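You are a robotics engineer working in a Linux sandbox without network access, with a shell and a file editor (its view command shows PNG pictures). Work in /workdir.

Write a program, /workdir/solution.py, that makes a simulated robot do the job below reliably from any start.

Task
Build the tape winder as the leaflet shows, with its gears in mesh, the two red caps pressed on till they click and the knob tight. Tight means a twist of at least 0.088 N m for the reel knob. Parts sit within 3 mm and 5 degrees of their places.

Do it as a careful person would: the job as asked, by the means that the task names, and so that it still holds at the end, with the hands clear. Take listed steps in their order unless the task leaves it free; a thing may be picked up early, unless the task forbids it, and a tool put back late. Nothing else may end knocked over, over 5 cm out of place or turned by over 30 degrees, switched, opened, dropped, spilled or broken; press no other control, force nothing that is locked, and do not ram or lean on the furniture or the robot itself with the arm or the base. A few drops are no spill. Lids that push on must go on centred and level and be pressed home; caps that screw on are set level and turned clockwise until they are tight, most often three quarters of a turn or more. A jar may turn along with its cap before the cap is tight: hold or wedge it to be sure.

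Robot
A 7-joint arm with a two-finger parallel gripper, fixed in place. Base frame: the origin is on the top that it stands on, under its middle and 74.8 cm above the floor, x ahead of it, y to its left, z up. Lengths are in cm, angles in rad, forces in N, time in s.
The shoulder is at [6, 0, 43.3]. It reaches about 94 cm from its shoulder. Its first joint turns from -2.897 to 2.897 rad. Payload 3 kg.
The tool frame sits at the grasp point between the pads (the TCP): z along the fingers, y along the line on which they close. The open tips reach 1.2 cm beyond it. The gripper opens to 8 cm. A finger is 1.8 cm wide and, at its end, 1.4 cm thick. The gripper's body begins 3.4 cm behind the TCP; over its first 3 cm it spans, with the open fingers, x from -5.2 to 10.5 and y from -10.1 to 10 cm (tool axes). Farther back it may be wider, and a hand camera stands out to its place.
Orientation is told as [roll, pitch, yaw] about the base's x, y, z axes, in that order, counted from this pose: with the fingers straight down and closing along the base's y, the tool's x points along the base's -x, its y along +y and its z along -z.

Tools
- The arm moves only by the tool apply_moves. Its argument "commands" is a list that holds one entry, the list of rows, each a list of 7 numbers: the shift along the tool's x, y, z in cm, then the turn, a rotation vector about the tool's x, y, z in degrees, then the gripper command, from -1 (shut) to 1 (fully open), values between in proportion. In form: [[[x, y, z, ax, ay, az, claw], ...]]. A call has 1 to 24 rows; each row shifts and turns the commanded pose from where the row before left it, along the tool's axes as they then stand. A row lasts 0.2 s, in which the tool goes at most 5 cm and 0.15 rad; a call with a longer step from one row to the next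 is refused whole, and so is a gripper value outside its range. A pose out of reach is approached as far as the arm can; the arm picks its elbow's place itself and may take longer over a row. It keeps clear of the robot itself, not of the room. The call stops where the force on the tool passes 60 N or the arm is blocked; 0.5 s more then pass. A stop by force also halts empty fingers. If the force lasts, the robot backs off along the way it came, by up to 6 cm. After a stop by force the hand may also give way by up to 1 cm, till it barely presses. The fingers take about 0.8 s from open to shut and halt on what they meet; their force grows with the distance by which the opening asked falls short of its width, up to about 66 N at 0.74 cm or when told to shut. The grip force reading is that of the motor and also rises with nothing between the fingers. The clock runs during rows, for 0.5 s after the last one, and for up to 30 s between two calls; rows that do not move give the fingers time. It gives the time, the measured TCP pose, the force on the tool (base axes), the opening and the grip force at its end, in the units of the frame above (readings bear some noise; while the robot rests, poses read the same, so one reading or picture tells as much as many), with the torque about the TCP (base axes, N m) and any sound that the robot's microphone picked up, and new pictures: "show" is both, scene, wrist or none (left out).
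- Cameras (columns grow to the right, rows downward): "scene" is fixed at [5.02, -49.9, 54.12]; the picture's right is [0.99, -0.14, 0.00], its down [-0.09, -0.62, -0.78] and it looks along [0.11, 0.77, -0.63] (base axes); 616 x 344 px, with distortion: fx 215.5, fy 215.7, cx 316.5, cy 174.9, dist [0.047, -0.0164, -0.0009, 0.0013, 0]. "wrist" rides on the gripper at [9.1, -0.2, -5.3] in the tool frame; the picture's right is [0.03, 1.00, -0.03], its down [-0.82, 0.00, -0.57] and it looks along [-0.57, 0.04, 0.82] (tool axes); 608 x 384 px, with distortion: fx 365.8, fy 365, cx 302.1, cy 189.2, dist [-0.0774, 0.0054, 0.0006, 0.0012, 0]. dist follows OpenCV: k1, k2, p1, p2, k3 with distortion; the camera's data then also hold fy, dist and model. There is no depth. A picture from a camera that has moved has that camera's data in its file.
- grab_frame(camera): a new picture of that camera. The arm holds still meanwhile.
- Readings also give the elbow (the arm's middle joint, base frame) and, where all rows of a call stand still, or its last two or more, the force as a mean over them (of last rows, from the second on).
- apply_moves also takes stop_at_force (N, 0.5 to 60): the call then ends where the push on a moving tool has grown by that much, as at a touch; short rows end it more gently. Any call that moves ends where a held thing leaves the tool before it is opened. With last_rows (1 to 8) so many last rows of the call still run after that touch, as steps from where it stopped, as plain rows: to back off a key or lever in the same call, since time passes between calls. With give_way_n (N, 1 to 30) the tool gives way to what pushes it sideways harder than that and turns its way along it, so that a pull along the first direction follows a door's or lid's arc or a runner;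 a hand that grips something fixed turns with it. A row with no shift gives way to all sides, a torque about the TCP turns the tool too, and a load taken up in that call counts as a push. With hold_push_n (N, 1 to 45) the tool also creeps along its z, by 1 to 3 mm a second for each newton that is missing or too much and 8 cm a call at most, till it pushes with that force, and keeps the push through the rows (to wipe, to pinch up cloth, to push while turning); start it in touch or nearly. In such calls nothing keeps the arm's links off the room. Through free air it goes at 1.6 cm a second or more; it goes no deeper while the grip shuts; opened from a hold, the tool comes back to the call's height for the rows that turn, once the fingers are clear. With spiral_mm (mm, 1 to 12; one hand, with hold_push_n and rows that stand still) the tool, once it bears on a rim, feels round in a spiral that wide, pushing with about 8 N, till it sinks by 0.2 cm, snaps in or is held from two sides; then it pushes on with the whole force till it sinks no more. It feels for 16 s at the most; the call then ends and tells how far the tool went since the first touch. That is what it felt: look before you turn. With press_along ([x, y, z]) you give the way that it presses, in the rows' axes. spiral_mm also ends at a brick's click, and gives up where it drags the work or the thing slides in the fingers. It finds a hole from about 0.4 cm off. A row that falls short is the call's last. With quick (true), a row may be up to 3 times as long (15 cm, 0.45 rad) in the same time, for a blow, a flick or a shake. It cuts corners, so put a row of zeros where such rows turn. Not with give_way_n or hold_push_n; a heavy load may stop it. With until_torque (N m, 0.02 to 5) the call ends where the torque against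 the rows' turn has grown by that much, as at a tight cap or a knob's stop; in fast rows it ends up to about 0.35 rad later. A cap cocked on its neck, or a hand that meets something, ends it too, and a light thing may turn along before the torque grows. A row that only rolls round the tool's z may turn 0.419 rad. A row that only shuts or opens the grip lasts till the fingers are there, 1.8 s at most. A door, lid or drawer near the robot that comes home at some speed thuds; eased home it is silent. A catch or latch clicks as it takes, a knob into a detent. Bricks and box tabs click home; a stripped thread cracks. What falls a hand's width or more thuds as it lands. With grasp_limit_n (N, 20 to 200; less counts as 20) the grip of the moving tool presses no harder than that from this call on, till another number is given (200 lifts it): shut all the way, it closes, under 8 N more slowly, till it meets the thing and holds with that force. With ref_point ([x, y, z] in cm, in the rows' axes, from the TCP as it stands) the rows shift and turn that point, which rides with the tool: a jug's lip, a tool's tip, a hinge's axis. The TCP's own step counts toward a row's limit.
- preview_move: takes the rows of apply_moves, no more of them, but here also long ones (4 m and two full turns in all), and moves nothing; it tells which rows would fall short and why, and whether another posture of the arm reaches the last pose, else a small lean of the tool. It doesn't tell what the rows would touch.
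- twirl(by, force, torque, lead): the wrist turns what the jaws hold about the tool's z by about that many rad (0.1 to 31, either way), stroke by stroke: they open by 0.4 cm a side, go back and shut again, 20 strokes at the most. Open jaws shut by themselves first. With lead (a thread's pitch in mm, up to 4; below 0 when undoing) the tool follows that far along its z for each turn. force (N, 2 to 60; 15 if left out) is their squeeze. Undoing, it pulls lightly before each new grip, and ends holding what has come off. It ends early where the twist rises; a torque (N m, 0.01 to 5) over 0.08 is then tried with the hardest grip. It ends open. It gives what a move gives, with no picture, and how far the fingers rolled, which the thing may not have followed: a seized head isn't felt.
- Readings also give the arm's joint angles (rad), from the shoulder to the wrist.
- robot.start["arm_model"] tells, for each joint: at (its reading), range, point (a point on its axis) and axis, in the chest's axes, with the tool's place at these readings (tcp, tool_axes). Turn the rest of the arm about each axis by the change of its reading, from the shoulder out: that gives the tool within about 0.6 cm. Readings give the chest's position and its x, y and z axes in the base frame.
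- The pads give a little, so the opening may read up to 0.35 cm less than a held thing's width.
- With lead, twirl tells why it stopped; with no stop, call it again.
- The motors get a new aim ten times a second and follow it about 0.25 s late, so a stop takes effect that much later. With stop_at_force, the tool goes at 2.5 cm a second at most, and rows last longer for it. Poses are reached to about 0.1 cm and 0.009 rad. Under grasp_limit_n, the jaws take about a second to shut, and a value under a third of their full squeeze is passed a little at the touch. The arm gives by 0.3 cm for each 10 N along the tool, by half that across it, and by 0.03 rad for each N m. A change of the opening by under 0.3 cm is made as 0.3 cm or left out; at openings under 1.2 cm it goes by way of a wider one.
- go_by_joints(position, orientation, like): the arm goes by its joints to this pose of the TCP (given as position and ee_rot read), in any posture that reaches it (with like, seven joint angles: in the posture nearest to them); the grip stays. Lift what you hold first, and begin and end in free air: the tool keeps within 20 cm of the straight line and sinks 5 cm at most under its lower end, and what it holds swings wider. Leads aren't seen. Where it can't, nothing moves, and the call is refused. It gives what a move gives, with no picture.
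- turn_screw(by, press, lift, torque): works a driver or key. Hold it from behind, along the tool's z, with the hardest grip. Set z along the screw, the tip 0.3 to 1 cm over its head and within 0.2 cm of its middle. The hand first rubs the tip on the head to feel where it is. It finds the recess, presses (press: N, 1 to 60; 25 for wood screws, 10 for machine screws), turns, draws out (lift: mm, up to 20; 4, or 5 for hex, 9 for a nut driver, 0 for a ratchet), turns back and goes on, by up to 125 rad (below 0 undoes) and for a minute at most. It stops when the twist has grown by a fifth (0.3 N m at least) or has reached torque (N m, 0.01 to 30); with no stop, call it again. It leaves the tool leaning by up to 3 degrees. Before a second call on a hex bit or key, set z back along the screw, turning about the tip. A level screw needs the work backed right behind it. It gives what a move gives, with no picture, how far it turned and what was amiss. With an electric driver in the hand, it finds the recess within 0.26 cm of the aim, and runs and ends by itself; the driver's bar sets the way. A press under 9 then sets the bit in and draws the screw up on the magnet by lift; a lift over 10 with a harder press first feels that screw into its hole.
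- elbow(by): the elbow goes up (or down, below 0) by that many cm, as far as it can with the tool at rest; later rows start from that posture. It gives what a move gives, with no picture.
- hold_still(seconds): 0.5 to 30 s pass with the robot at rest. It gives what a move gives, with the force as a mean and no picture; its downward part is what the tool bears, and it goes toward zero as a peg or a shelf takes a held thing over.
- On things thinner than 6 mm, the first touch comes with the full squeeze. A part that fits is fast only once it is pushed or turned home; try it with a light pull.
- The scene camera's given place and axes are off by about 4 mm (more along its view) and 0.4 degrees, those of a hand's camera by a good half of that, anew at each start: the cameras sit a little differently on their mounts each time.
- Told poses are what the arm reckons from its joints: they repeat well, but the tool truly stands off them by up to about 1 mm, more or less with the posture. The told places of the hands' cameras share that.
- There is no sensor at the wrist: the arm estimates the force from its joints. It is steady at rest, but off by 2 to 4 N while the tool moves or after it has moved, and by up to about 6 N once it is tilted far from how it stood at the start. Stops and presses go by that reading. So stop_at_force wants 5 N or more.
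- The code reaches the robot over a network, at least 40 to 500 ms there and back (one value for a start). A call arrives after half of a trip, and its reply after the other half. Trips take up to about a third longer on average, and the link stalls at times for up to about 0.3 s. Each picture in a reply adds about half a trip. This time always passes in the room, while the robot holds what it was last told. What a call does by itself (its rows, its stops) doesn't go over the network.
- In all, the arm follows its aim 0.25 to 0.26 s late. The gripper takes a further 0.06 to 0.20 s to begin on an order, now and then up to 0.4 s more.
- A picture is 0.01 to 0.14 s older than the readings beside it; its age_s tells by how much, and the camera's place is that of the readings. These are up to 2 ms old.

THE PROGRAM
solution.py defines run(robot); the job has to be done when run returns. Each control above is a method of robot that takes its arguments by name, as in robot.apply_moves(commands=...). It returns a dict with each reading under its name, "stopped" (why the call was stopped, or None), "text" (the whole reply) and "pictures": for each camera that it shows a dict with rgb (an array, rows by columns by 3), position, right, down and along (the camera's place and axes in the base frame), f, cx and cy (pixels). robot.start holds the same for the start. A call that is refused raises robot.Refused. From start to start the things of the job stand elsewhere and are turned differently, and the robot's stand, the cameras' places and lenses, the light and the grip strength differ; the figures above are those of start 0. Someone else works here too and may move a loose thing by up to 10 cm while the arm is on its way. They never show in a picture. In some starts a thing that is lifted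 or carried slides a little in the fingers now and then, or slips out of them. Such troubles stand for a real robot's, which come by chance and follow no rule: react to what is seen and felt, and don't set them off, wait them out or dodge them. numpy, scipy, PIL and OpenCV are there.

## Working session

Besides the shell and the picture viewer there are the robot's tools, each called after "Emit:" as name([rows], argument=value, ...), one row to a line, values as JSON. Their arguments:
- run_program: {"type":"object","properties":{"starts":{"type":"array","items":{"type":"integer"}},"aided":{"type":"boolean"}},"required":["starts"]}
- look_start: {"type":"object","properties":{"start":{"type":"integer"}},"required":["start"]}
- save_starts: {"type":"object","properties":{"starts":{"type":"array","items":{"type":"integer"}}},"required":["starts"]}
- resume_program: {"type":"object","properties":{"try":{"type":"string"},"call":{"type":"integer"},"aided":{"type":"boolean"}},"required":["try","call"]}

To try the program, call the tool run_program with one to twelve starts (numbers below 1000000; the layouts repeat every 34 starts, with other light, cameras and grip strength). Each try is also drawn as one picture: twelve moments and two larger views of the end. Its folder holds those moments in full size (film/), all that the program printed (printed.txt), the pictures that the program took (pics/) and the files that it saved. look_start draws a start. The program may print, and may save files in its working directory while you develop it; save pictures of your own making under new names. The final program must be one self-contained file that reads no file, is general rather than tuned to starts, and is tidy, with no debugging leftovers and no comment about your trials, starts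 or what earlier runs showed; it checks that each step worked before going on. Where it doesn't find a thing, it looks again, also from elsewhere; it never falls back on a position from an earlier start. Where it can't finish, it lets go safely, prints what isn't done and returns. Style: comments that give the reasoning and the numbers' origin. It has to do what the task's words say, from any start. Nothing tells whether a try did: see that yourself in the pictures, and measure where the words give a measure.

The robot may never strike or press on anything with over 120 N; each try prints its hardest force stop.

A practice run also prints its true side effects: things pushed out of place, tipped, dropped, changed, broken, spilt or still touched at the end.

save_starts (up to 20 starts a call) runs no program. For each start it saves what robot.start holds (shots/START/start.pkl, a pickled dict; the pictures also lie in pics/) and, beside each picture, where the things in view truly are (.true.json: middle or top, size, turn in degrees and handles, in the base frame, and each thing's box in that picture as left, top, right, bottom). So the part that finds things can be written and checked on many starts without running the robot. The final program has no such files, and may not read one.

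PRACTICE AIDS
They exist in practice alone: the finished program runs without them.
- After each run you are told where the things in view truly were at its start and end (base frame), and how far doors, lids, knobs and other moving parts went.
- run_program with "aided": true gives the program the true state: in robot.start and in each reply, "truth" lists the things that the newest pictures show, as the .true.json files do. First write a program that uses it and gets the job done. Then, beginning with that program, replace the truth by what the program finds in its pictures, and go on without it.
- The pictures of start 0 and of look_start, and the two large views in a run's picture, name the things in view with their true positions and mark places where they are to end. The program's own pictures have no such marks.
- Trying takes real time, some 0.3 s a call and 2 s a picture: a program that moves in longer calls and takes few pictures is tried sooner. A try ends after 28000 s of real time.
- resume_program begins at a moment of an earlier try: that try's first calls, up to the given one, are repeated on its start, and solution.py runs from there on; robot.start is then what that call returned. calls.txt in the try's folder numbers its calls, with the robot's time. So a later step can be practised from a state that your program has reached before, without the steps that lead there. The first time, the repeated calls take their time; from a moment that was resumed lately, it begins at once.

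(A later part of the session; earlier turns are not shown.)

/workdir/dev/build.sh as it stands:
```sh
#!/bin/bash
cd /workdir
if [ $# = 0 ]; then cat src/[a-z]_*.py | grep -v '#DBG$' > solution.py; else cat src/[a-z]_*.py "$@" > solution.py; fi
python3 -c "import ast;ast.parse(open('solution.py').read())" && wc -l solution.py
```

View /tmp/leaf.png

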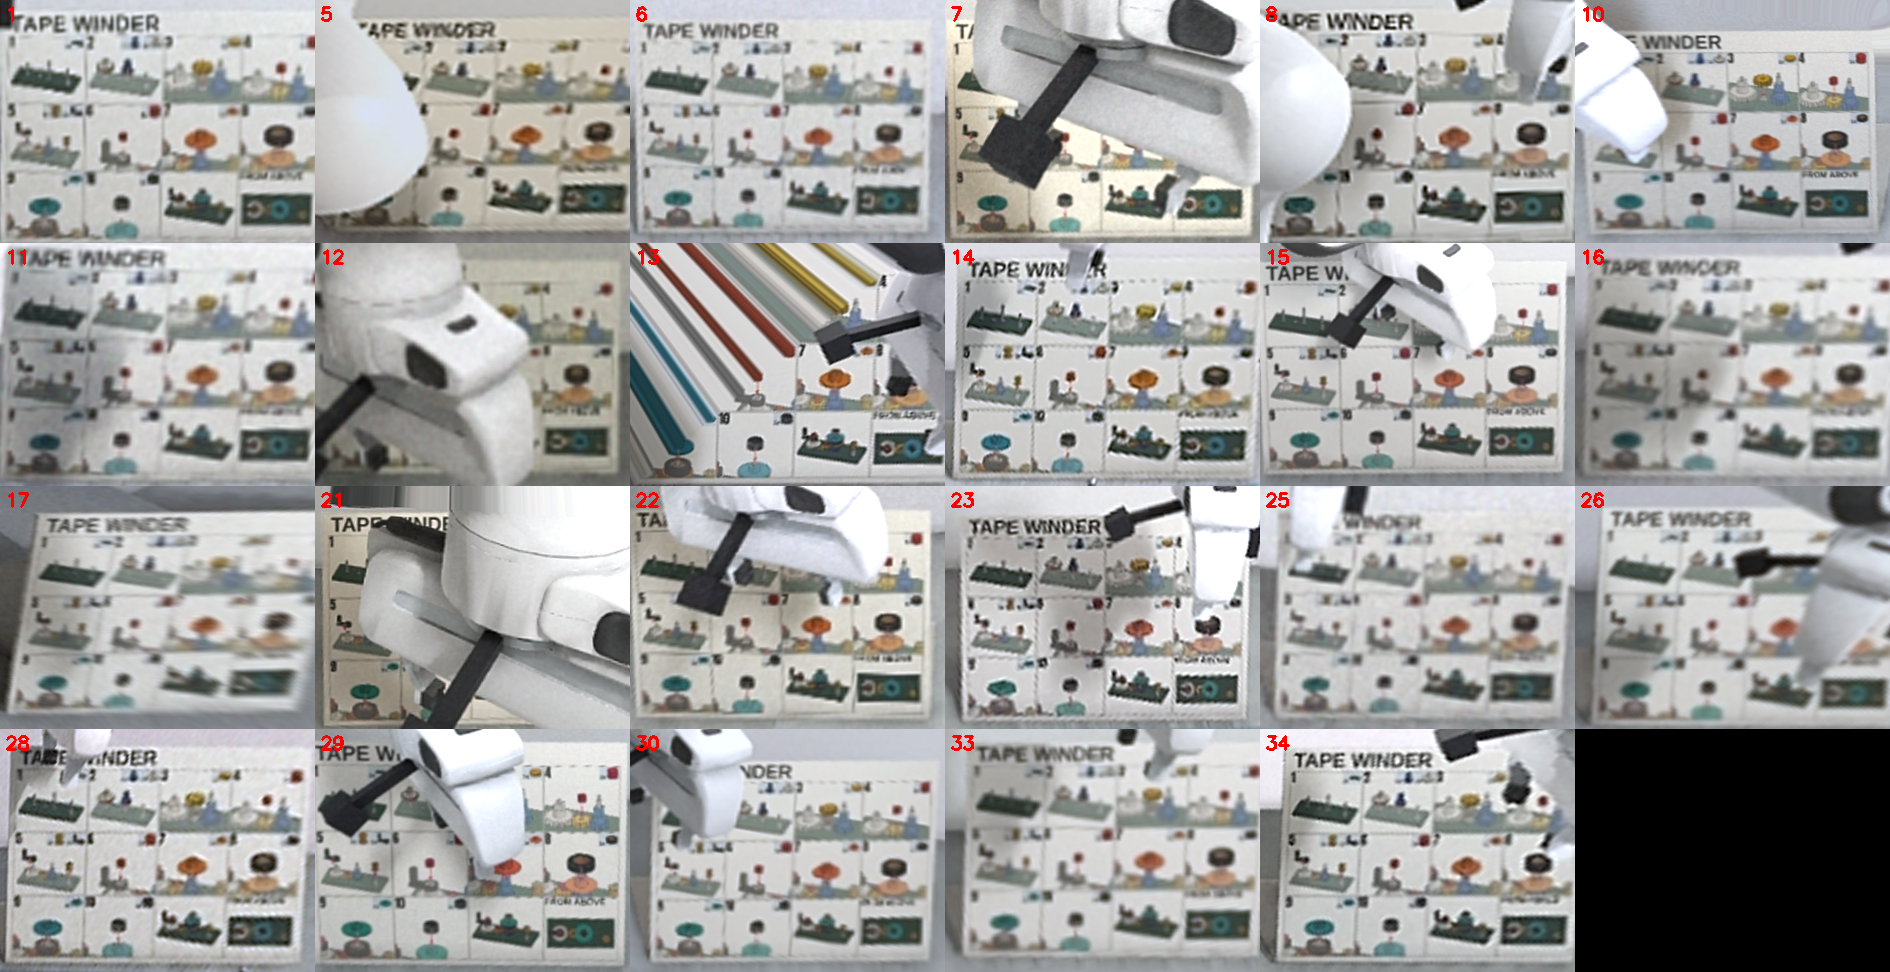

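Emit:
run_program(starts=[146,149,150,153,160,161,162,163,166,167,171,179])

```text
start 146: the program ran to its end; ended at 851 s after 461 calls; force stops 0; side effects: none; picture: runs/033_start146/film.png
truly, at the start (base frame, cm): large gear middle [33.0, -13.1, 2.4], turned 131.0 degrees; idler gear middle [28.2, -9.6, 1.2], turned 105.0 degrees; reel gear middle [60.9, -50.4, 2.6], turned 166.0 degrees; crank middle [26.8, -18.9, 2.5], turned -38.0 degrees; lower flange middle [55.4, -57.1, 1.6], turned 4.0 degrees; label tape coil middle [57.4, -46.4, 1.4], turned 138.0 degrees; upper flange middle [20.8, -33.4, 1.2], turned -32.0 degrees; guide roller middle [47.2, -57.2, 1.8], turned -88.0 degrees; spindle cap middle [48.7, -39.4, 1.3], turned -131.0 degrees; spindle cap middle [27.4, -26.7, 1.3], turned 57.0 degrees; reel knob middle [32.6, -41.1, 1.4], turned -161.0 degrees; leaflet middle [66.9, -14.5, 12.3], turned -68.0 degrees; winder base middle [41.5, -27.4, 4.4], turned -49.0 degrees; work board middle [37.9, -30.5, 0.3], turned -49.0 degrees
truly, at the end (base frame, cm): large gear middle [37.6, -23.0, 3.9], turned 131.0 degrees; idler gear middle [40.1, -25.9, 2.7], turned -67.0 degrees; crank middle [36.9, -22.1, 6.2], turned -48.0 degrees; lower flange middle [42.0, -28.2, 5.3], turned -50.0 degrees; label tape coil middle [42.0, -28.2, 5.4], turned 108.0 degrees; upper flange middle [42.0, -28.1, 6.7], turned -34.0 degrees; guide roller middle [44.9, -33.9, 5.4], turned -104.0 degrees; spindle cap middle [40.1, -25.9, 3.8], turned -161.0 degrees; spindle cap middle [37.7, -23.0, 6.1], turned 27.0 degrees; reel knob middle [42.0, -28.1, 8.1], turned -126.0 degrees; winder base middle [41.4, -27.5, 4.4], turned -50.0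 degrees; work board middle [37.9, -30.5, 0.3], turned -49.0 degrees; leaflet middle [66.9, -14.5, 12.3], turned -68.0 degrees
The winder is built.

start 149: the program ran to its end; ended at 964 s after 509 calls; force stops 0; side effects: none; picture: runs/033_start149/film.png
truly, at the start (base frame, cm): large gear middle [30.7, 20.2, 1.9], turned 2.0 degrees; idler gear middle [39.2, 1.6, 0.6], turned 151.0 degrees; reel gear middle [48.3, 3.5, 2.2], turned 104.0 degrees; crank middle [27.3, 13.0, 2.0], turned 56.0 degrees; lower flange middle [74.5, 9.3, 1.0], turned -84.0 degrees; label tape coil middle [66.2, 22.2, 0.8], turned -16.0 degrees; upper flange middle [76.6, 30.4, 0.8], turned -89.0 degrees; guide roller middle [58.5, 8.5, 1.3], turned -95.0 degrees; spindle cap middle [33.3, 9.5, 0.7], turned 121.0 degrees; spindle cap middle [59.9, 12.8, 0.7], turned 13.0 degrees; reel knob middle [42.6, 12.4, 0.9], turned 134.0 degrees; leaflet middle [42.8, 50.2, 13.4], turned 6.0 degrees; work board middle [43.2, 58.3, 66.5], turned 10.0 degrees; winder base middle [49.7, 22.6, 4.2], turned 10.0 degrees
truly, at the end (base frame, cm): large gear middle [43.3, 21.4, 3.6], turned -79.0 degrees; idler gear middle [47.5, 22.1, 2.3], turned -38.0 degrees; crank middle [42.1, 21.1, 6.2], turned 11.0 degrees; lower flange middle [50.8, 22.7, 5.2], turned -79.0 degrees; label tape coil middle [50.8, 22.7, 5.3], turned -46.0 degrees; upper flange middle [50.7, 22.7, 6.8], turned -119.0 degrees; guide roller middle [57.9, 22.3, 5.3], turned 46.0 degrees; spindle cap middle [43.3, 21.4, 6.1], turned 88.0 degrees; reel knob middle [50.7, 22.7, 8.3], turned 91.0 degrees; winder base middle [49.8, 22.5, 4.2], turned 10.0 degrees; work board middle [50.6,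 17.9, -0.3], turned 10.0 degrees; leaflet middle [42.8, 50.2, 13.4], turned 6.0 degrees
guide roller: it doesn't sit on its seat
The winder is built.

start 150: the program ran to its end; ended at 1007 s after 494 calls; force stops 0; side effects: none; picture: runs/033_start150/film.png
truly, at the start (base frame, cm): large gear middle [12.0, 32.0, 1.9], turned 78.0 degrees; idler gear middle [48.0, 30.2, 0.7], turned 101.0 degrees; reel gear middle [37.5, 23.6, 2.2], turned -128.0 degrees; crank middle [16.8, 26.2, 2.0], turned 69.0 degrees; lower flange middle [48.8, 47.8, 1.1], turned -128.0 degrees; label tape coil middle [65.0, 40.3, 0.6], turned -126.0 degrees; upper flange middle [54.3, 63.7, 0.9], turned 175.0 degrees; guide roller middle [27.1, 21.9, 1.3], turned 77.0 degrees; spindle cap middle [23.6, 22.7, 0.8], turned -38.0 degrees; spindle cap middle [42.3, 28.9, 0.8], turned -7.0 degrees; reel knob middle [41.6, 34.0, 0.9], turned 65.0 degrees; work board middle [36.4, 38.7, -0.2], turned 36.0 degrees; winder base middle [33.7, 42.6, 4.1], turned 36.0 degrees
truly, at the end (base frame, cm): large gear middle [28.7, 39.0, 3.5], turned -143.0 degrees; idler gear middle [32.0, 41.3, 2.3], turned -100.0 degrees; crank middle [27.7, 38.2, 6.0], turned 37.0 degrees; lower flange middle [34.4, 43.2, 5.0], turned -144.0 degrees; upper flange middle [34.4, 43.1, 6.5], turned 144.0 degrees; guide roller middle [40.7, 45.7, 5.1], turned 70.0 degrees; spindle cap middle [28.7, 39.0, 5.9], turned -157.0 degrees; spindle cap middle [32.0, 41.3, 3.5], turned -77.0 degrees; reel knob middle [34.4, 43.1, 8.0], turned -144.0 degrees; winder base middle [33.7, 42.6, 4.1], turned 36.0 degrees; work board middle [36.5, 38.7, -0.2], turned 36.0 degrees; leaflet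 middle [29.7, 67.9, 12.4], turned 31.0 degrees
red cap: the fingers didn't close on it
The winder is built.

start 153: the program ran to its end; ended at 1041 s after 481 calls; force stops 0; side effects: none; picture: runs/033_start153/film.png
truly, at the start (base frame, cm): large gear middle [35.1, -9.4, 2.0], turned 141.0 degrees; idler gear middle [26.0, -11.0, 0.8], turned 75.0 degrees; reel gear middle [67.3, -48.0, 1.9], turned 110.0 degrees; crank middle [30.3, -34.2, 2.1], turned 168.0 degrees; lower flange middle [53.3, -44.7, 1.1], turned 147.0 degrees; label tape coil middle [59.3, -30.2, 0.9], turned -128.0 degrees; upper flange middle [67.8, -34.6, 0.9], turned -129.0 degrees; guide roller middle [51.8, -49.7, 1.4], turned -121.0 degrees; spindle cap middle [27.9, -23.5, 0.9], turned -167.0 degrees; spindle cap middle [36.4, -25.9, 0.9], turned -32.0 degrees; reel knob middle [36.8, -30.3, 1.0], turned -136.0 degrees; winder base middle [45.9, -21.9, 4.3], turned -39.0 degrees; work board middle [42.9, -25.6, -0.2], turned -39.0 degrees; leaflet middle [65.5, -0.9, 12.2], turned -48.0 degrees
truly, at the end (base frame, cm): large gear middle [41.0, -17.9, 3.6], turned 142.0 degrees; idler gear middle [44.3, -20.5, 2.4], turned -144.0 degrees; crank middle [40.0, -17.2, 6.2], turned -38.0 degrees; lower flange middle [46.7, -22.5, 5.2], turned 141.0 degrees; label tape coil middle [46.7, -22.6, 5.4], turned -113.0 degrees; upper flange middle [46.7, -22.5, 6.8], turned -159.0 degrees; guide roller middle [51.0, -28.2, 5.3], turned -74.0 degrees; spindle cap middle [41.0, -17.9, 6.1], turned 178.0 degrees; spindle cap middle [44.2, -20.6, 3.6], turned -122.0 degrees; reel knob middle [46.7, -22.5, 8.3], turned 29.0 degrees; winder base middle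 [46.0, -21.9, 4.3], turned -39.0 degrees; work board middle [42.9, -25.6, -0.2], turned -39.0 degrees; leaflet middle [65.5, -0.9, 12.2], turned -48.0 degrees
The winder is built.

start 160: the program ran to its end; ended at 888 s after 439 calls; force stops 0; side effects: none; picture: runs/033_start160/film.png
truly, at the start (base frame, cm): large gear middle [20.5, 30.5, 2.6], turned -31.0 degrees; idler gear middle [34.2, 21.3, 1.4], turned 149.0 degrees; reel gear middle [52.3, 51.9, 3.0], turned 2.0 degrees; crank middle [22.5, 22.3, 2.8], turned 4.0 degrees; lower flange middle [55.0, 58.8, 1.7], turned 30.0 degrees; label tape coil middle [65.4, 40.2, 1.5], turned -80.0 degrees; upper flange middle [45.9, 24.7, 1.5], turned 30.0 degrees; guide roller middle [57.1, 33.8, 2.0], turned 169.0 degrees; spindle cap middle [61.2, 45.9, 1.5], turned -13.0 degrees; spindle cap middle [37.6, 27.8, 1.5], turned -166.0 degrees; reel knob middle [44.8, 34.7, 1.6], turned -9.0 degrees; winder base middle [39.7, 42.8, 5.0], turned 34.0 degrees; work board middle [42.3, 38.9, 0.4], turned 34.0 degrees; leaflet middle [30.0, 69.6, 13.4], turned 51.0 degrees
truly, at the end (base frame, cm): large gear middle [34.2, 39.1, 4.4], turned 124.0 degrees; idler gear middle [37.8, 41.6, 3.1], turned -41.0 degrees; reel gear middle [40.6, 43.4, 4.7], turned -56.0 degrees; crank middle [33.1, 38.4, 7.0], turned 34.0 degrees; lower flange middle [40.6, 43.4, 6.0], turned 34.0 degrees; label tape coil middle [40.6, 43.3, 6.2], turned -93.0 degrees; upper flange middle [40.6, 43.4, 7.6], turned 17.0 degrees; guide roller middle [47.4, 46.0, 6.1], turned 157.0 degrees; spindle cap middle [34.2, 39.2, 6.9], turned -43.0 degrees; spindle cap middle [37.8, 41.6, 4.3], turned -46.0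 degrees; reel knob middle [40.5, 43.4, 9.2], turned -11.0 degrees; winder base middle [39.7, 42.9, 5.0], turned 34.0 degrees; work board middle [42.3, 38.9, 0.4], turned 34.0 degrees; leaflet middle [30.0, 69.6, 13.4], turned 51.0 degrees
The winder is built.

start 161: the program ran to its end; ended at 1006 s after 487 calls; force stops 0; side effects: none; picture: runs/033_start161/film.png
truly, at the start (base frame, cm): large gear middle [32.8, 18.3, 2.4], turned 93.0 degrees; idler gear middle [49.8, -0.3, 0.9], turned -162.0 degrees; reel gear middle [71.7, 30.4, 2.7], turned -169.0 degrees; crank middle [42.1, 1.9, 2.5], turned 72.0 degrees; lower flange middle [66.0, 19.3, 1.6], turned 16.0 degrees; label tape coil middle [81.3, 22.7, 1.2], turned 94.0 degrees; upper flange middle [73.3, 6.2, 1.4], turned 163.0 degrees; guide roller middle [37.9, 6.4, 1.8], turned -73.0 degrees; spindle cap middle [26.1, 10.1, 1.4], turned -132.0 degrees; spindle cap middle [52.5, 6.3, 1.4], turned -80.0 degrees; reel knob middle [55.5, 11.6, 1.5], turned 139.0 degrees; winder base middle [48.8, 20.9, 4.4], turned 11.0 degrees; leaflet middle [57.1, 47.2, 12.4], turned 18.0 degrees; work board middle [49.8, 16.0, 0.4], turned 11.0 degrees
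truly, at the end (base frame, cm): large gear middle [43.3, 19.7, 3.9], turned 12.0 degrees; idler gear middle [46.9, 20.5, 2.8], turned -64.0 degrees; crank middle [42.1, 19.5, 6.2], turned 12.0 degrees; lower flange middle [49.7, 21.0, 5.3], turned 11.0 degrees; label tape coil middle [49.7, 21.1, 5.4], turned 153.0 degrees; upper flange middle [49.7, 21.0, 6.7], turned 148.0 degrees; guide roller middle [56.0, 20.7, 5.4], turned -90.0 degrees; spindle cap middle [43.2, 19.7, 6.1], turned -164.0 degrees; spindle cap middle [46.9, 20.4, 3.9], turned -95.0 degrees; reel knob middle [49.7, 21.0, 8.0], turned 171.0 degrees; winder base middle [48.9, 20.8, 4.4], turned 11.0 degrees; work board middle [49.8, 16.0, 0.4], turned 11.0 degrees; leaflet middle [57.1, 47.2, 12.4], turned 18.0 degrees
The winder is built.

start 162: the program ran to its end; ended at 909 s after 488 calls; force stops 0; side effects: none; picture: runs/033_start162/film.png
truly, at the start (base frame, cm): large gear middle [20.0, 37.3, 1.8], turned -131.0 degrees; idler gear middle [16.7, 27.7, 0.6], turned 25.0 degrees; reel gear middle [49.3, 40.1, 2.1], turned 159.0 degrees; crank middle [35.3, 22.1, 1.9], turned -115.0 degrees; lower flange middle [47.9, 67.3, 0.9], turned 96.0 degrees; label tape coil middle [58.5, 56.1, 0.7], turned 148.0 degrees; upper flange middle [49.2, 54.1, 0.7], turned 169.0 degrees; guide roller middle [56.7, 43.4, 0.3], turned 168.0 degrees; spindle cap middle [22.5, 32.0, 0.7], turned 112.0 degrees; spindle cap middle [38.5, 28.0, 0.7], turned 7.0 degrees; reel knob middle [34.8, 35.3, 0.8], turned 122.0 degrees; winder base middle [32.5, 47.3, 3.9], turned 49.0 degrees; work board middle [36.1, 44.1, -0.3], turned 49.0 degrees; leaflet middle [17.4, 71.0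, 12.4], turned 52.0 degrees
truly, at the end (base frame, cm): large gear middle [28.4, 42.7, 3.3], turned -131.0 degrees; idler gear middle [31.1, 45.7, 2.2], turned -176.0 degrees; crank middle [27.6, 41.7, 5.8], turned 50.0 degrees; lower flange middle [33.2, 48.0, 4.9], turned 47.0 degrees; upper flange middle [33.1, 48.0, 6.4], turned 154.0 degrees; guide roller middle [38.6, 52.0, 4.9], turned 83.0 degrees; spindle cap middle [31.1, 45.7, 3.3], turned 82.0 degrees; spindle cap middle [28.5, 42.7, 5.7], turned -10.0 degrees; reel knob middle [33.1, 48.0, 7.8], turned -155.0 degrees; winder base middle [32.5, 47.3, 3.9], turned 49.0 degrees; work board middle [36.2, 44.1, -0.3], turned 49.0 degrees; leaflet middle [17.4, 71.0, 12.4], turned 52.0 degrees
The winder is built.

start 163: the program ran to its end; ended at 1010 s after 517 calls; force stops 0; side effects: none; picture: runs/033_start163/film.png
truly, at the start (base frame, cm): large gear middle [31.1, 9.7, 1.5], turned -61.0 degrees; idler gear middle [44.2, -12.4, 0.4], turned 101.0 degrees; reel gear middle [69.8, -10.1, 1.8], turned -150.0 degrees; crank middle [31.6, 1.6, 1.6], turned 71.0 degrees; lower flange middle [70.2, -4.0, 0.7], turned -55.0 degrees; label tape coil middle [85.0, -11.1, 0.5], turned 163.0 degrees; upper flange middle [82.6, 2.3, 0.5], turned 68.0 degrees; guide roller middle [60.1, -12.8, 0.9], turned -141.0 degrees; spindle cap middle [71.8, 1.3, 0.5], turned -74.0 degrees; spindle cap middle [47.4, -2.5, 0.5], turned 117.0 degrees; reel knob middle [57.5, -2.5, 0.6], turned -107.0 degrees; work board middle [53.3, 0.4, -0.5], turned -5.0 degrees; winder base middle [53.7, 5.3, 3.6], turned -5.0 degrees
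truly, at the end (base frame, cm): large gear middle [48.0, 5.7, 3.0], turned -95.0 degrees; idler gear middle [51.8, 5.4, 1.9], turned -83.0 degrees; reel gear middle [54.6, 5.2, 3.3], turned 176.0 degrees; crank middle [46.8, 5.9, 5.3], turned -5.0 degrees; lower flange middle [54.7, 5.2, 4.5], turned -94.0 degrees; label tape coil middle [54.7, 5.2, 4.6], turned 155.0 degrees; upper flange middle [54.6, 5.2, 5.9], turned 38.0 degrees; guide roller middle [60.7, 3.2, 4.5], turned -156.0 degrees; spindle cap middle [48.0, 5.7, 5.2], turned -119.0 degrees; spindle cap middle [51.7, 5.4, 3.0], turned 71.0 degrees; reel knob middle [54.6, 5.2, 7.2], turned 162.0 degrees; winder base middle [53.7, 5.3, 3.6], turned -5.0 degrees; work board middle [53.4, 0.4, -0.5], turned -5.0 degrees; leaflet middle [57.9, 33.4, 13.1], turned 9.0 degrees
large gear: it no longer lies where it was seen
The winder is built.

start 166: the program ran to its end; ended at 1065 s after 489 calls; force stops 0; side effects: none; picture: runs/033_start166/film.png
truly, at the start (base frame, cm): large gear middle [33.7, -18.0, 2.3], turned 141.0 degrees; idler gear middle [27.5, -33.7, 1.2], turned 107.0 degrees; reel gear middle [59.8, -43.0, 2.6], turned -97.0 degrees; crank middle [27.6, -21.6, 2.4], turned -64.0 degrees; lower flange middle [55.8, -57.3, 1.5], turned -114.0 degrees; label tape coil middle [70.0, -46.0, 1.3], turned 163.0 degrees; upper flange middle [42.2, -48.6, 1.3], turned 129.0 degrees; guide roller middle [63.6, -56.6, 1.7], turned 65.0 degrees; spindle cap middle [35.7, -43.0, 1.2], turned 16.0 degrees; spindle cap middle [38.7, -42.2, 1.2], turned 130.0 degrees; reel knob middle [40.3, -38.6, 1.3], turned -24.0 degrees; work board middle [42.1, -34.5, 0.3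], turned -39.0 degrees; winder base middle [45.1, -30.7, 4.3], turned -39.0 degrees
truly, at the end (base frame, cm): large gear middle [40.6, -27.1, 3.8], turned -38.0 degrees; idler gear middle [43.6, -29.5, 2.7], turned -83.0 degrees; crank middle [39.7, -26.3, 6.1], turned -38.0 degrees; lower flange middle [45.9, -31.2, 5.2], turned -128.0 degrees; upper flange middle [45.9, -31.2, 6.7], turned 129.0 degrees; guide roller middle [49.9, -36.2, 5.3], turned 54.0 degrees; spindle cap middle [40.6, -27.1, 6.0], turned 33.0 degrees; reel knob middle [45.9, -31.2, 8.0], turned 14.0 degrees; winder base middle [45.2, -30.7, 4.3], turned -38.0 degrees; work board middle [42.2, -34.5, 0.3], turned -39.0 degrees; leaflet middle [69.8, -16.1, 12.2], turned -23.0 degrees
The winder is built.

start 167: the program ran to its end; ended at 1027 s after 466 calls; force stops 0; side effects: none; picture: runs/033_start167/film.png
truly, at the start (base frame, cm): large gear middle [38.3, -14.4, 1.6], turned 72.0 degrees; idler gear middle [28.9, -19.0, 0.5], turned 78.0 degrees; reel gear middle [72.8, -34.3, 1.9], turned 167.0 degrees; crank middle [34.1, -36.5, 1.7], turned -157.0 degrees; lower flange middle [65.5, -58.2, 0.6], turned -26.0 degrees; label tape coil middle [68.9, -38.1, 0.6], turned 171.0 degrees; upper flange middle [58.7, -42.2, 0.6], turned -169.0 degrees; guide roller middle [30.4, -33.7, 1.0], turned -5.0 degrees; spindle cap middle [36.9, -39.9, 0.6], turned 144.0 degrees; spindle cap middle [39.2, -38.8, 0.6], turned -162.0 degrees; reel knob middle [43.6, -43.0, 0.7], turned 94.0 degrees; leaflet middle [58.3, -0.9, 13.2], turned -27.0 degrees; winder base middle [49.5, -26.2, 3.6], turned -37.0 degrees; work board middle [46.7, -30.0, -0.4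], turned -37.0 degrees
truly, at the end (base frame, cm): large gear middle [44.9, -22.9, 3.1], turned 54.0 degrees; idler gear middle [47.9, -25.1, 2.0], turned -115.0 degrees; crank middle [44.0, -22.2, 5.4], turned -36.0 degrees; lower flange middle [50.2, -26.8, 4.5], turned -36.0 degrees; upper flange middle [50.2, -26.7, 5.9], turned 176.0 degrees; guide roller middle [54.3, -31.7, 4.6], turned -3.0 degrees; spindle cap middle [44.9, -22.8, 5.3], turned 143.0 degrees; spindle cap middle [47.9, -25.1, 3.1], turned 167.0 degrees; reel knob middle [50.2, -26.8, 7.2], turned -50.0 degrees; winder base middle [49.5, -26.3, 3.6], turned -37.0 degrees; work board middle [46.7, -30.0, -0.4], turned -37.0 degrees; leaflet middle [58.3, -0.9, 13.2], turned -27.0 degrees
large gear: the fingers can't get at it
The winder is built.

start 171: the program ran to its end; ended at 1021 s after 466 calls; force stops 0; side effects: none; picture: runs/033_start171/film.png
truly, at the start (base frame, cm): large gear middle [24.6, 20.3, 2.2], turned 78.0 degrees; idler gear middle [40.0, -0.7, 1.0], turned -92.0 degrees; reel gear middle [76.2, 29.2, 2.5], turned 72.0 degrees; crank middle [34.5, 11.1, 2.3], turned 156.0 degrees; lower flange middle [83.2, 34.0, 1.3], turned 43.0 degrees; label tape coil middle [72.5, 10.0, 1.1], turned 134.0 degrees; upper flange middle [79.8, 11.5, 1.1], turned 22.0 degrees; guide roller middle [71.2, 17.5, 1.6], turned -33.0 degrees; spindle cap middle [38.3, 6.8, 1.1], turned 116.0 degrees; spindle cap middle [46.5, 11.9, 1.1], turned -58.0 degrees; reel knob middle [54.7, 8.0, 1.2], turned 129.0 degrees; leaflet middle [44.3, 45.3, 13.7], turned 6.0 degrees; winder base middle [52.9, 20.8, 4.4], turned 9.0 degrees; work board middle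 [53.6, 16.0, 0.0], turned 9.0 degrees
truly, at the end (base frame, cm): large gear middle [46.7, 19.9, 3.8], turned -82.0 degrees; idler gear middle [50.8, 20.5, 2.6], turned 144.0 degrees; crank middle [45.5, 19.7, 6.3], turned 8.0 degrees; lower flange middle [53.9, 20.9, 5.4], turned 9.0 degrees; label tape coil middle [53.9, 20.9, 5.5], turned 119.0 degrees; upper flange middle [53.9, 20.9, 6.9], turned 7.0 degrees; guide roller middle [60.8, 20.4, 5.4], turned -64.0 degrees; spindle cap middle [46.7, 19.9, 6.2], turned 100.0 degrees; spindle cap middle [50.8, 20.5, 3.8], turned -118.0 degrees; reel knob middle [53.9, 21.0, 8.4], turned 72.0 degrees; winder base middle [52.9, 20.8, 4.4], turned 9.0 degrees; work board middle [53.6, 16.0, 0.0], turned 9.0 degrees; leaflet middle [44.3, 45.3, 13.7], turned 6.0 degrees
reel gear: it no longer lies where it was seen
The winder is built.

start 179: the program ran to its end; ended at 1064 s after 522 calls; force stops 0; side effects: none; picture: runs/033_start179/film.png
truly, at the start (base frame, cm): large gear middle [22.2, -18.8, 2.0], turned 44.0 degrees; idler gear middle [14.7, -41.2, 0.9], turned 158.0 degrees; reel gear middle [12.9, -35.5, 2.3], turned 152.0 degrees; crank middle [16.0, -19.9, 2.1], turned 13.0 degrees; lower flange middle [55.7, -53.3, 1.2], turned 117.0 degrees; label tape coil middle [51.6, -60.4, 0.2], turned -64.0 degrees; upper flange middle [32.8, -59.9, 1.0], turned 165.0 degrees; guide roller middle [9.9, -32.2, 1.5], turned -78.0 degrees; spindle cap middle [18.0, -48.8, 0.1], turned -30.0 degrees; spindle cap middle [17.6, -38.0, 1.0], turned -40.0 degrees; reel knob middle [28.9, -44.9, 1.1], turned -70.0 degrees; work board middle [27.9, -35.7, 0.0], turned -53.0 degrees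; winder base middle [31.8, -32.7, 4.2], turned -53.0 degrees
truly, at the end (base frame, cm): large gear middle [28.2, -27.9, 3.6], turned -144.0 degrees; idler gear middle [30.5, -31.0, 2.4], turned 21.0 degrees; crank middle [27.5, -26.9, 6.0], turned -54.0 degrees; lower flange middle [32.3, -33.4, 5.1], turned 127.0 degrees; upper flange middle [32.3, -33.4, 6.5], turned 165.0 degrees; guide roller middle [34.9, -39.5, 5.1], turned -64.0 degrees; spindle cap middle [28.2, -27.9, 5.9], turned -27.0 degrees; spindle cap middle [30.5, -31.0, 3.6], turned -40.0 degrees; reel knob middle [32.3, -33.4, 7.9], turned -40.0 degrees; winder base middle [31.8, -32.7, 4.2], turned -53.0 degrees; work board middle [27.9, -35.7, 0.0], turned -53.0 degrees; leaflet middle [52.4, -13.7, 12.5], turned -70.0 degrees
crank: it no longer lies where it was seen
The winder is built.
```

```bash
cd /workdir && cp solution.py dev/solution_033.py && ls runs/033_start150 runs/033_start150/film | head -40 | tr '\n' ' '; ls runs/033_start150/pics | tail -4; tail -25 runs/033_start150/calls.txt | cut -c1-200; python3 - <<'E'
import cv2,glob,numpy as np
I=[]
for d in sorted(glob.glob('runs/033_*')):
    im=cv2.imread(sorted(glob.glob(d+'/pics/*wrist.png'))[-2]); cv2.putText(im,d[-3:],(5,22),0,.7,(0,255,255),2); I.append(cv2.resize(im,(486,307)))
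cv2.imwrite('/tmp/end.png',np.vstack([np.hstack(I[k:k+4]) for k in (0,4,8)]))
E
```

```text
runs/033_start150: calls.txt film film.png pics printed.txt solution.py  runs/033_start150/film: 00_0s.png 01_36s.png 02_80s.png 03_127s.png 04_182s.png 05_226s.png 06_323s.png 07_403s.png 08_566s.png 09_781s.png 10_877s.png 11_1007s.png 543_wrist.json
543_wrist.png
545_wrist.json
545_wrist.png
470 935.8 s apply_moves
471 936.8 s apply_moves
472 947.1 s twirl
473 949.9 s apply_moves
474 950.8 s apply_moves
475 961.1 s twirl
476 963.9 s apply_moves
477 964.9 s apply_moves
478 982.0 s twirl
479 983.7 s apply_moves
480 984.8 s apply_moves
481 986.5 s apply_moves
482 988.6 s apply_moves
483 990.8 s apply_moves
484 993.0 s apply_moves
485 995.1 s apply_moves
486 997.3 s apply_moves
487 998.2 s apply_moves
488 1000.0 s apply_moves
489 1001.4 s apply_moves
490 1002.8 s apply_moves
491 1003.0 s grab_frame
492 1004.5 s apply_moves
493 1004.8 s grab_frame
494 1007.4 s apply_moves
```

View /tmp/end.png

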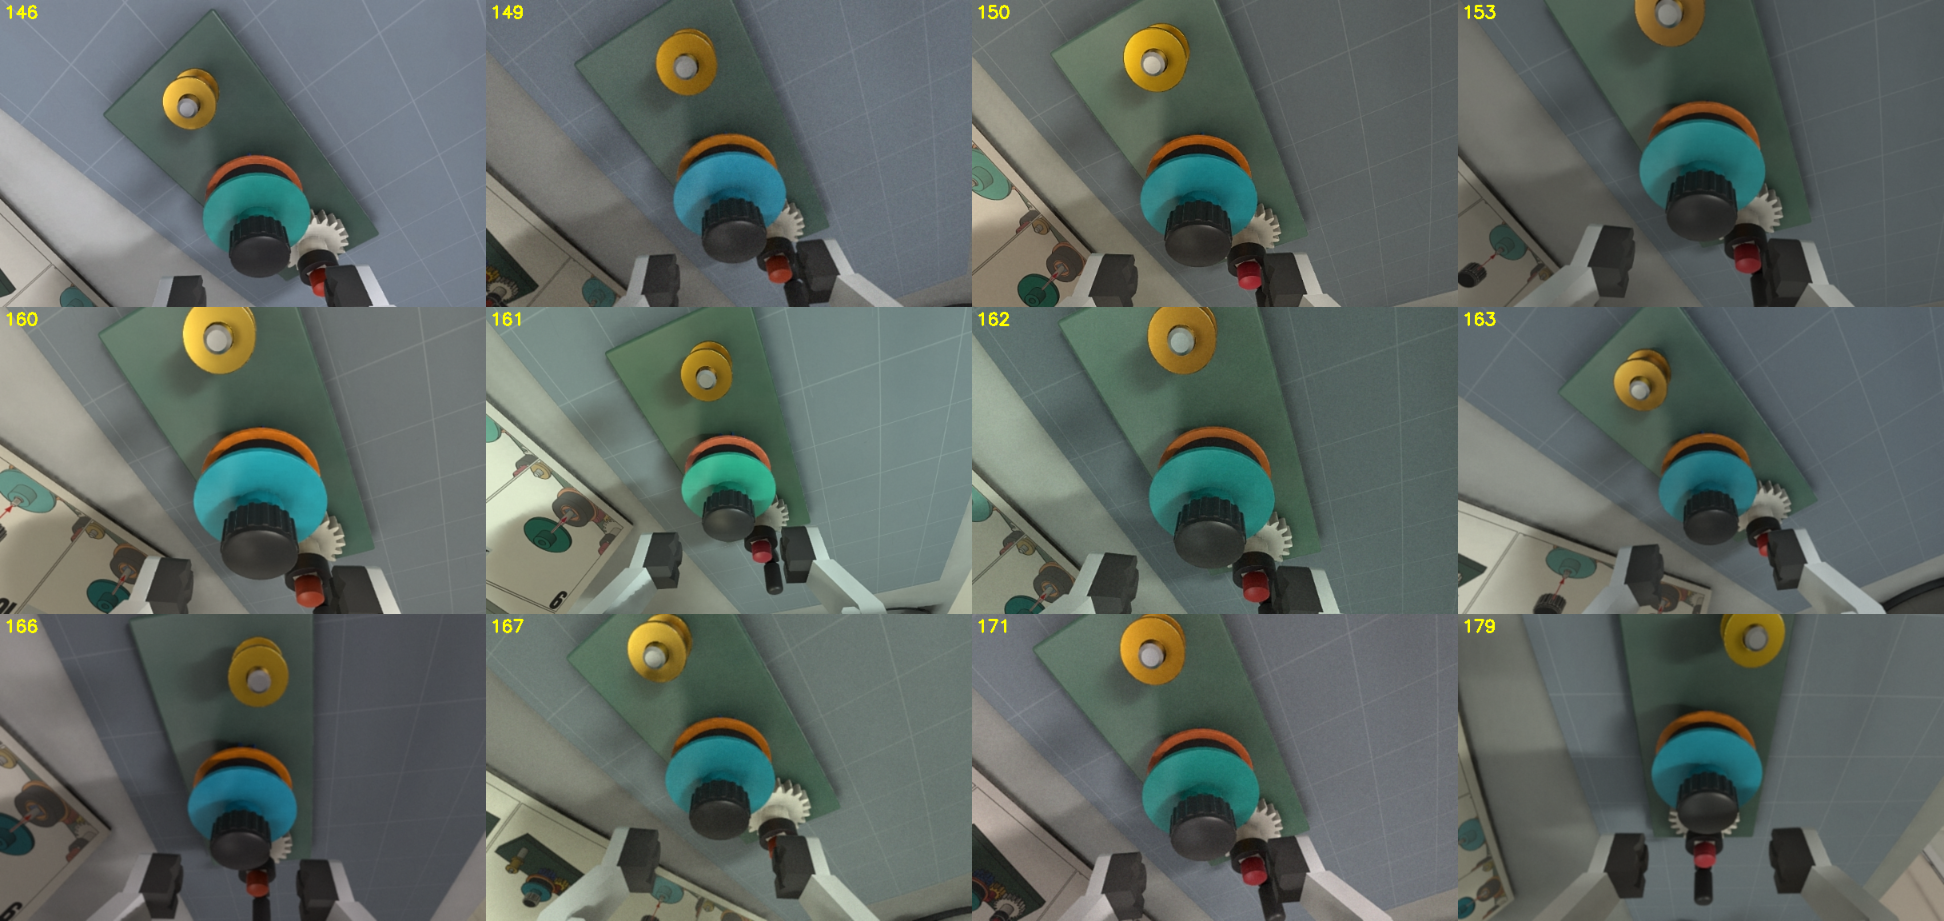

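```bash
cd /workdir && cat > dev/pm.py <<'E'
import cv2,glob,numpy as np,sys,os
I=[]
for a in sys.argv[1:]:
    d,i,j=a.split(':')
    F=sorted(glob.glob(f'/workdir/runs/{d}/pics/*wrist.png'))
    for k in range(int(i),int(j)):
        im=cv2.imread(F[k]); cv2.putText(im,d[-3:]+' %d '%k+os.path.basename(F[k])[:3],(5,32),0,1.1,(0,255,255),2); I.append(cv2.resize(im,(304,192),interpolation=cv2.INTER_AREA))
while len(I)%6: I.append(0*I[0])
cv2.imwrite('/tmp/m.png',np.vstack([np.hstack(I[k:k+6]) for k in range(0,len(I),6)]))
E
python3 dev/pm.py 033_start149:37:55 033_start150:31:37 033_start150:49:61 033_start167:13:25
```

```text
(no output)
```

View /tmp/m.png

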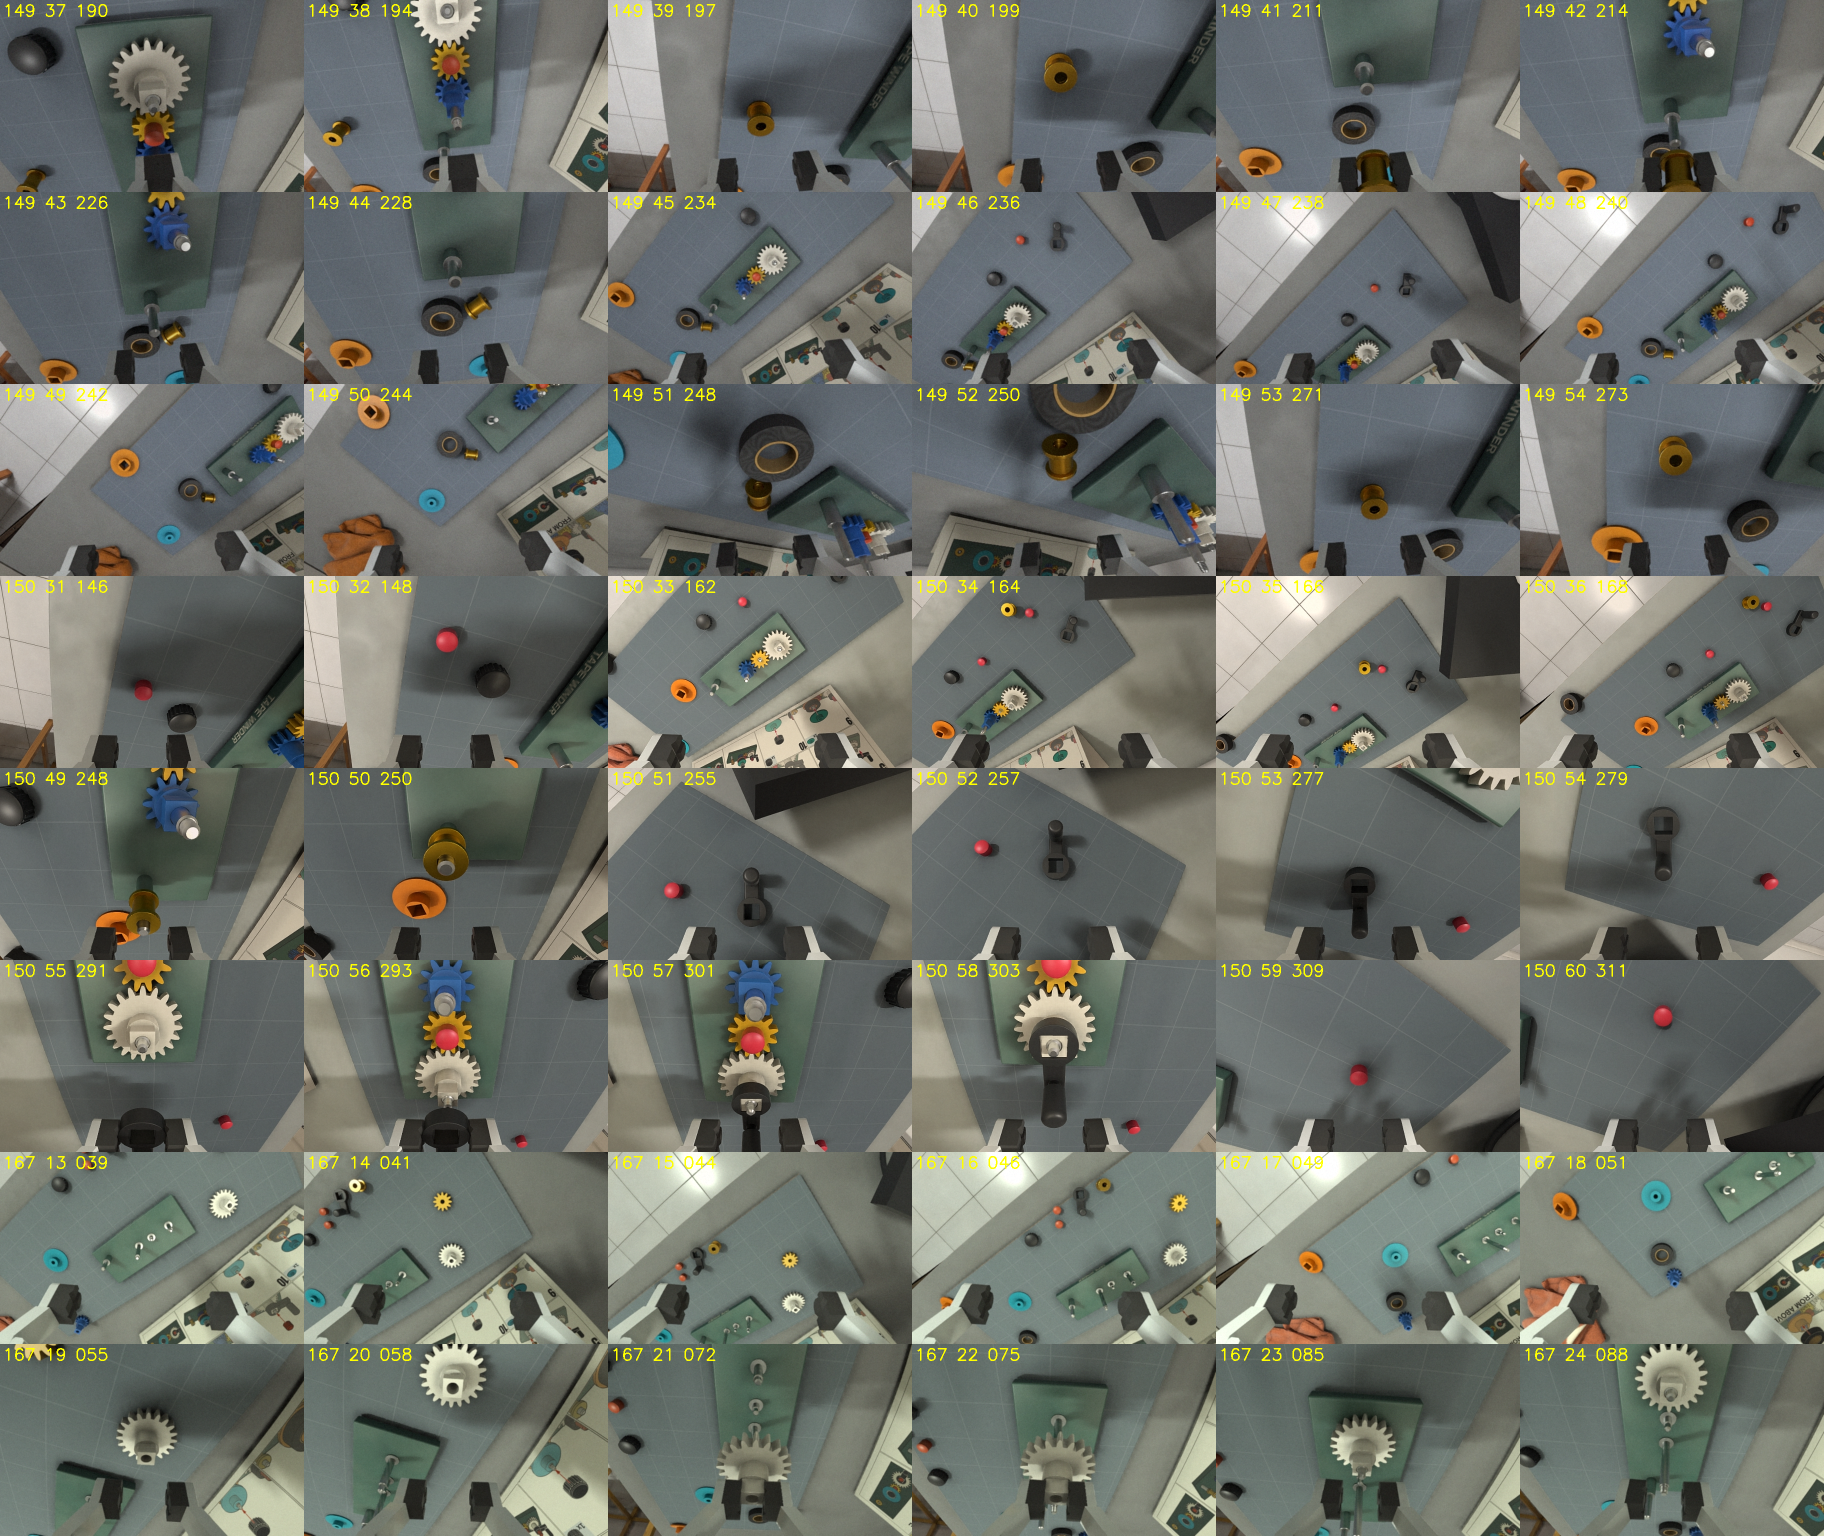

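```bash
cd /workdir && awk '$4=="grab_frame"{n++} n>=40 && n<=43' runs/033_start149/calls.txt | tr '\n' ';'; python3 - <<'E'
import cv2,glob,numpy as np
I=[cv2.imread(f) for f in ['runs/033_start149/pics/211_wrist.png','runs/033_start149/pics/214_wrist.png']]
F=sorted(glob.glob('runs/033_start150/pics/*wrist.png')); I+=[cv2.imread(F[47]),cv2.imread(F[48])]
I=[cv2.resize(i[160:,180:440],None,fx=1.8,fy=1.8,interpolation=cv2.INTER_CUBIC) for i in I]
cv2.imwrite('/tmp/m.png',np.hstack(I))
E
```

```text
169 273.0 s grab_frame;170 279.1 s apply_moves;171 280.2 s apply_moves;172 282.4 s apply_moves;173 284.7 s apply_moves;174 285.9 s apply_moves;175 287.3 s apply_moves;176 288.4 s apply_moves;177 289.6 s apply_moves;178 291.7 s go_by_joints;179 293.6 s apply_moves;180 293.7 s grab_frame;181 294.8 s apply_moves;182 294.9 s grab_frame;183 296.6 s apply_moves;184 297.7 s apply_moves;185 298.7 s apply_moves;186 300.4 s apply_moves;187 305.8 s apply_moves;188 311.1 s apply_moves;189 316.5 s apply_moves;190 321.9 s apply_moves;191 323.5 s apply_moves;192 324.7 s apply_moves;193 324.8 s grab_frame;194 326.0 s apply_moves;
```

View /tmp/m.png

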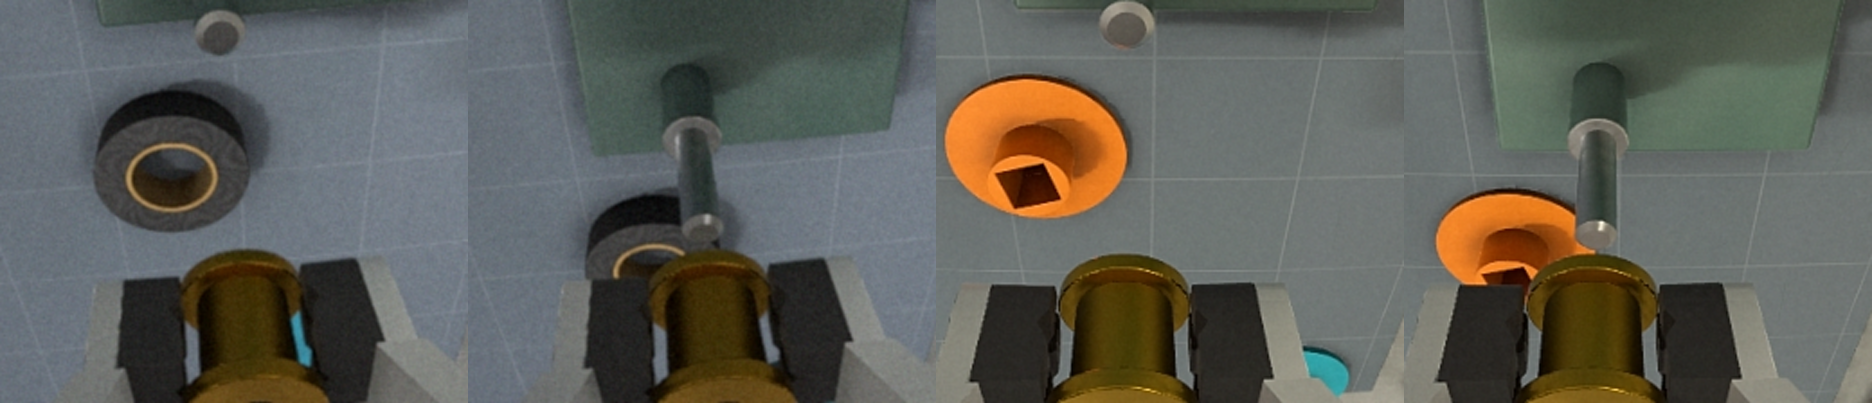

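```bash
cd /workdir && dev/build.sh dev/debug.py
```

```text
1853 solution.py
```

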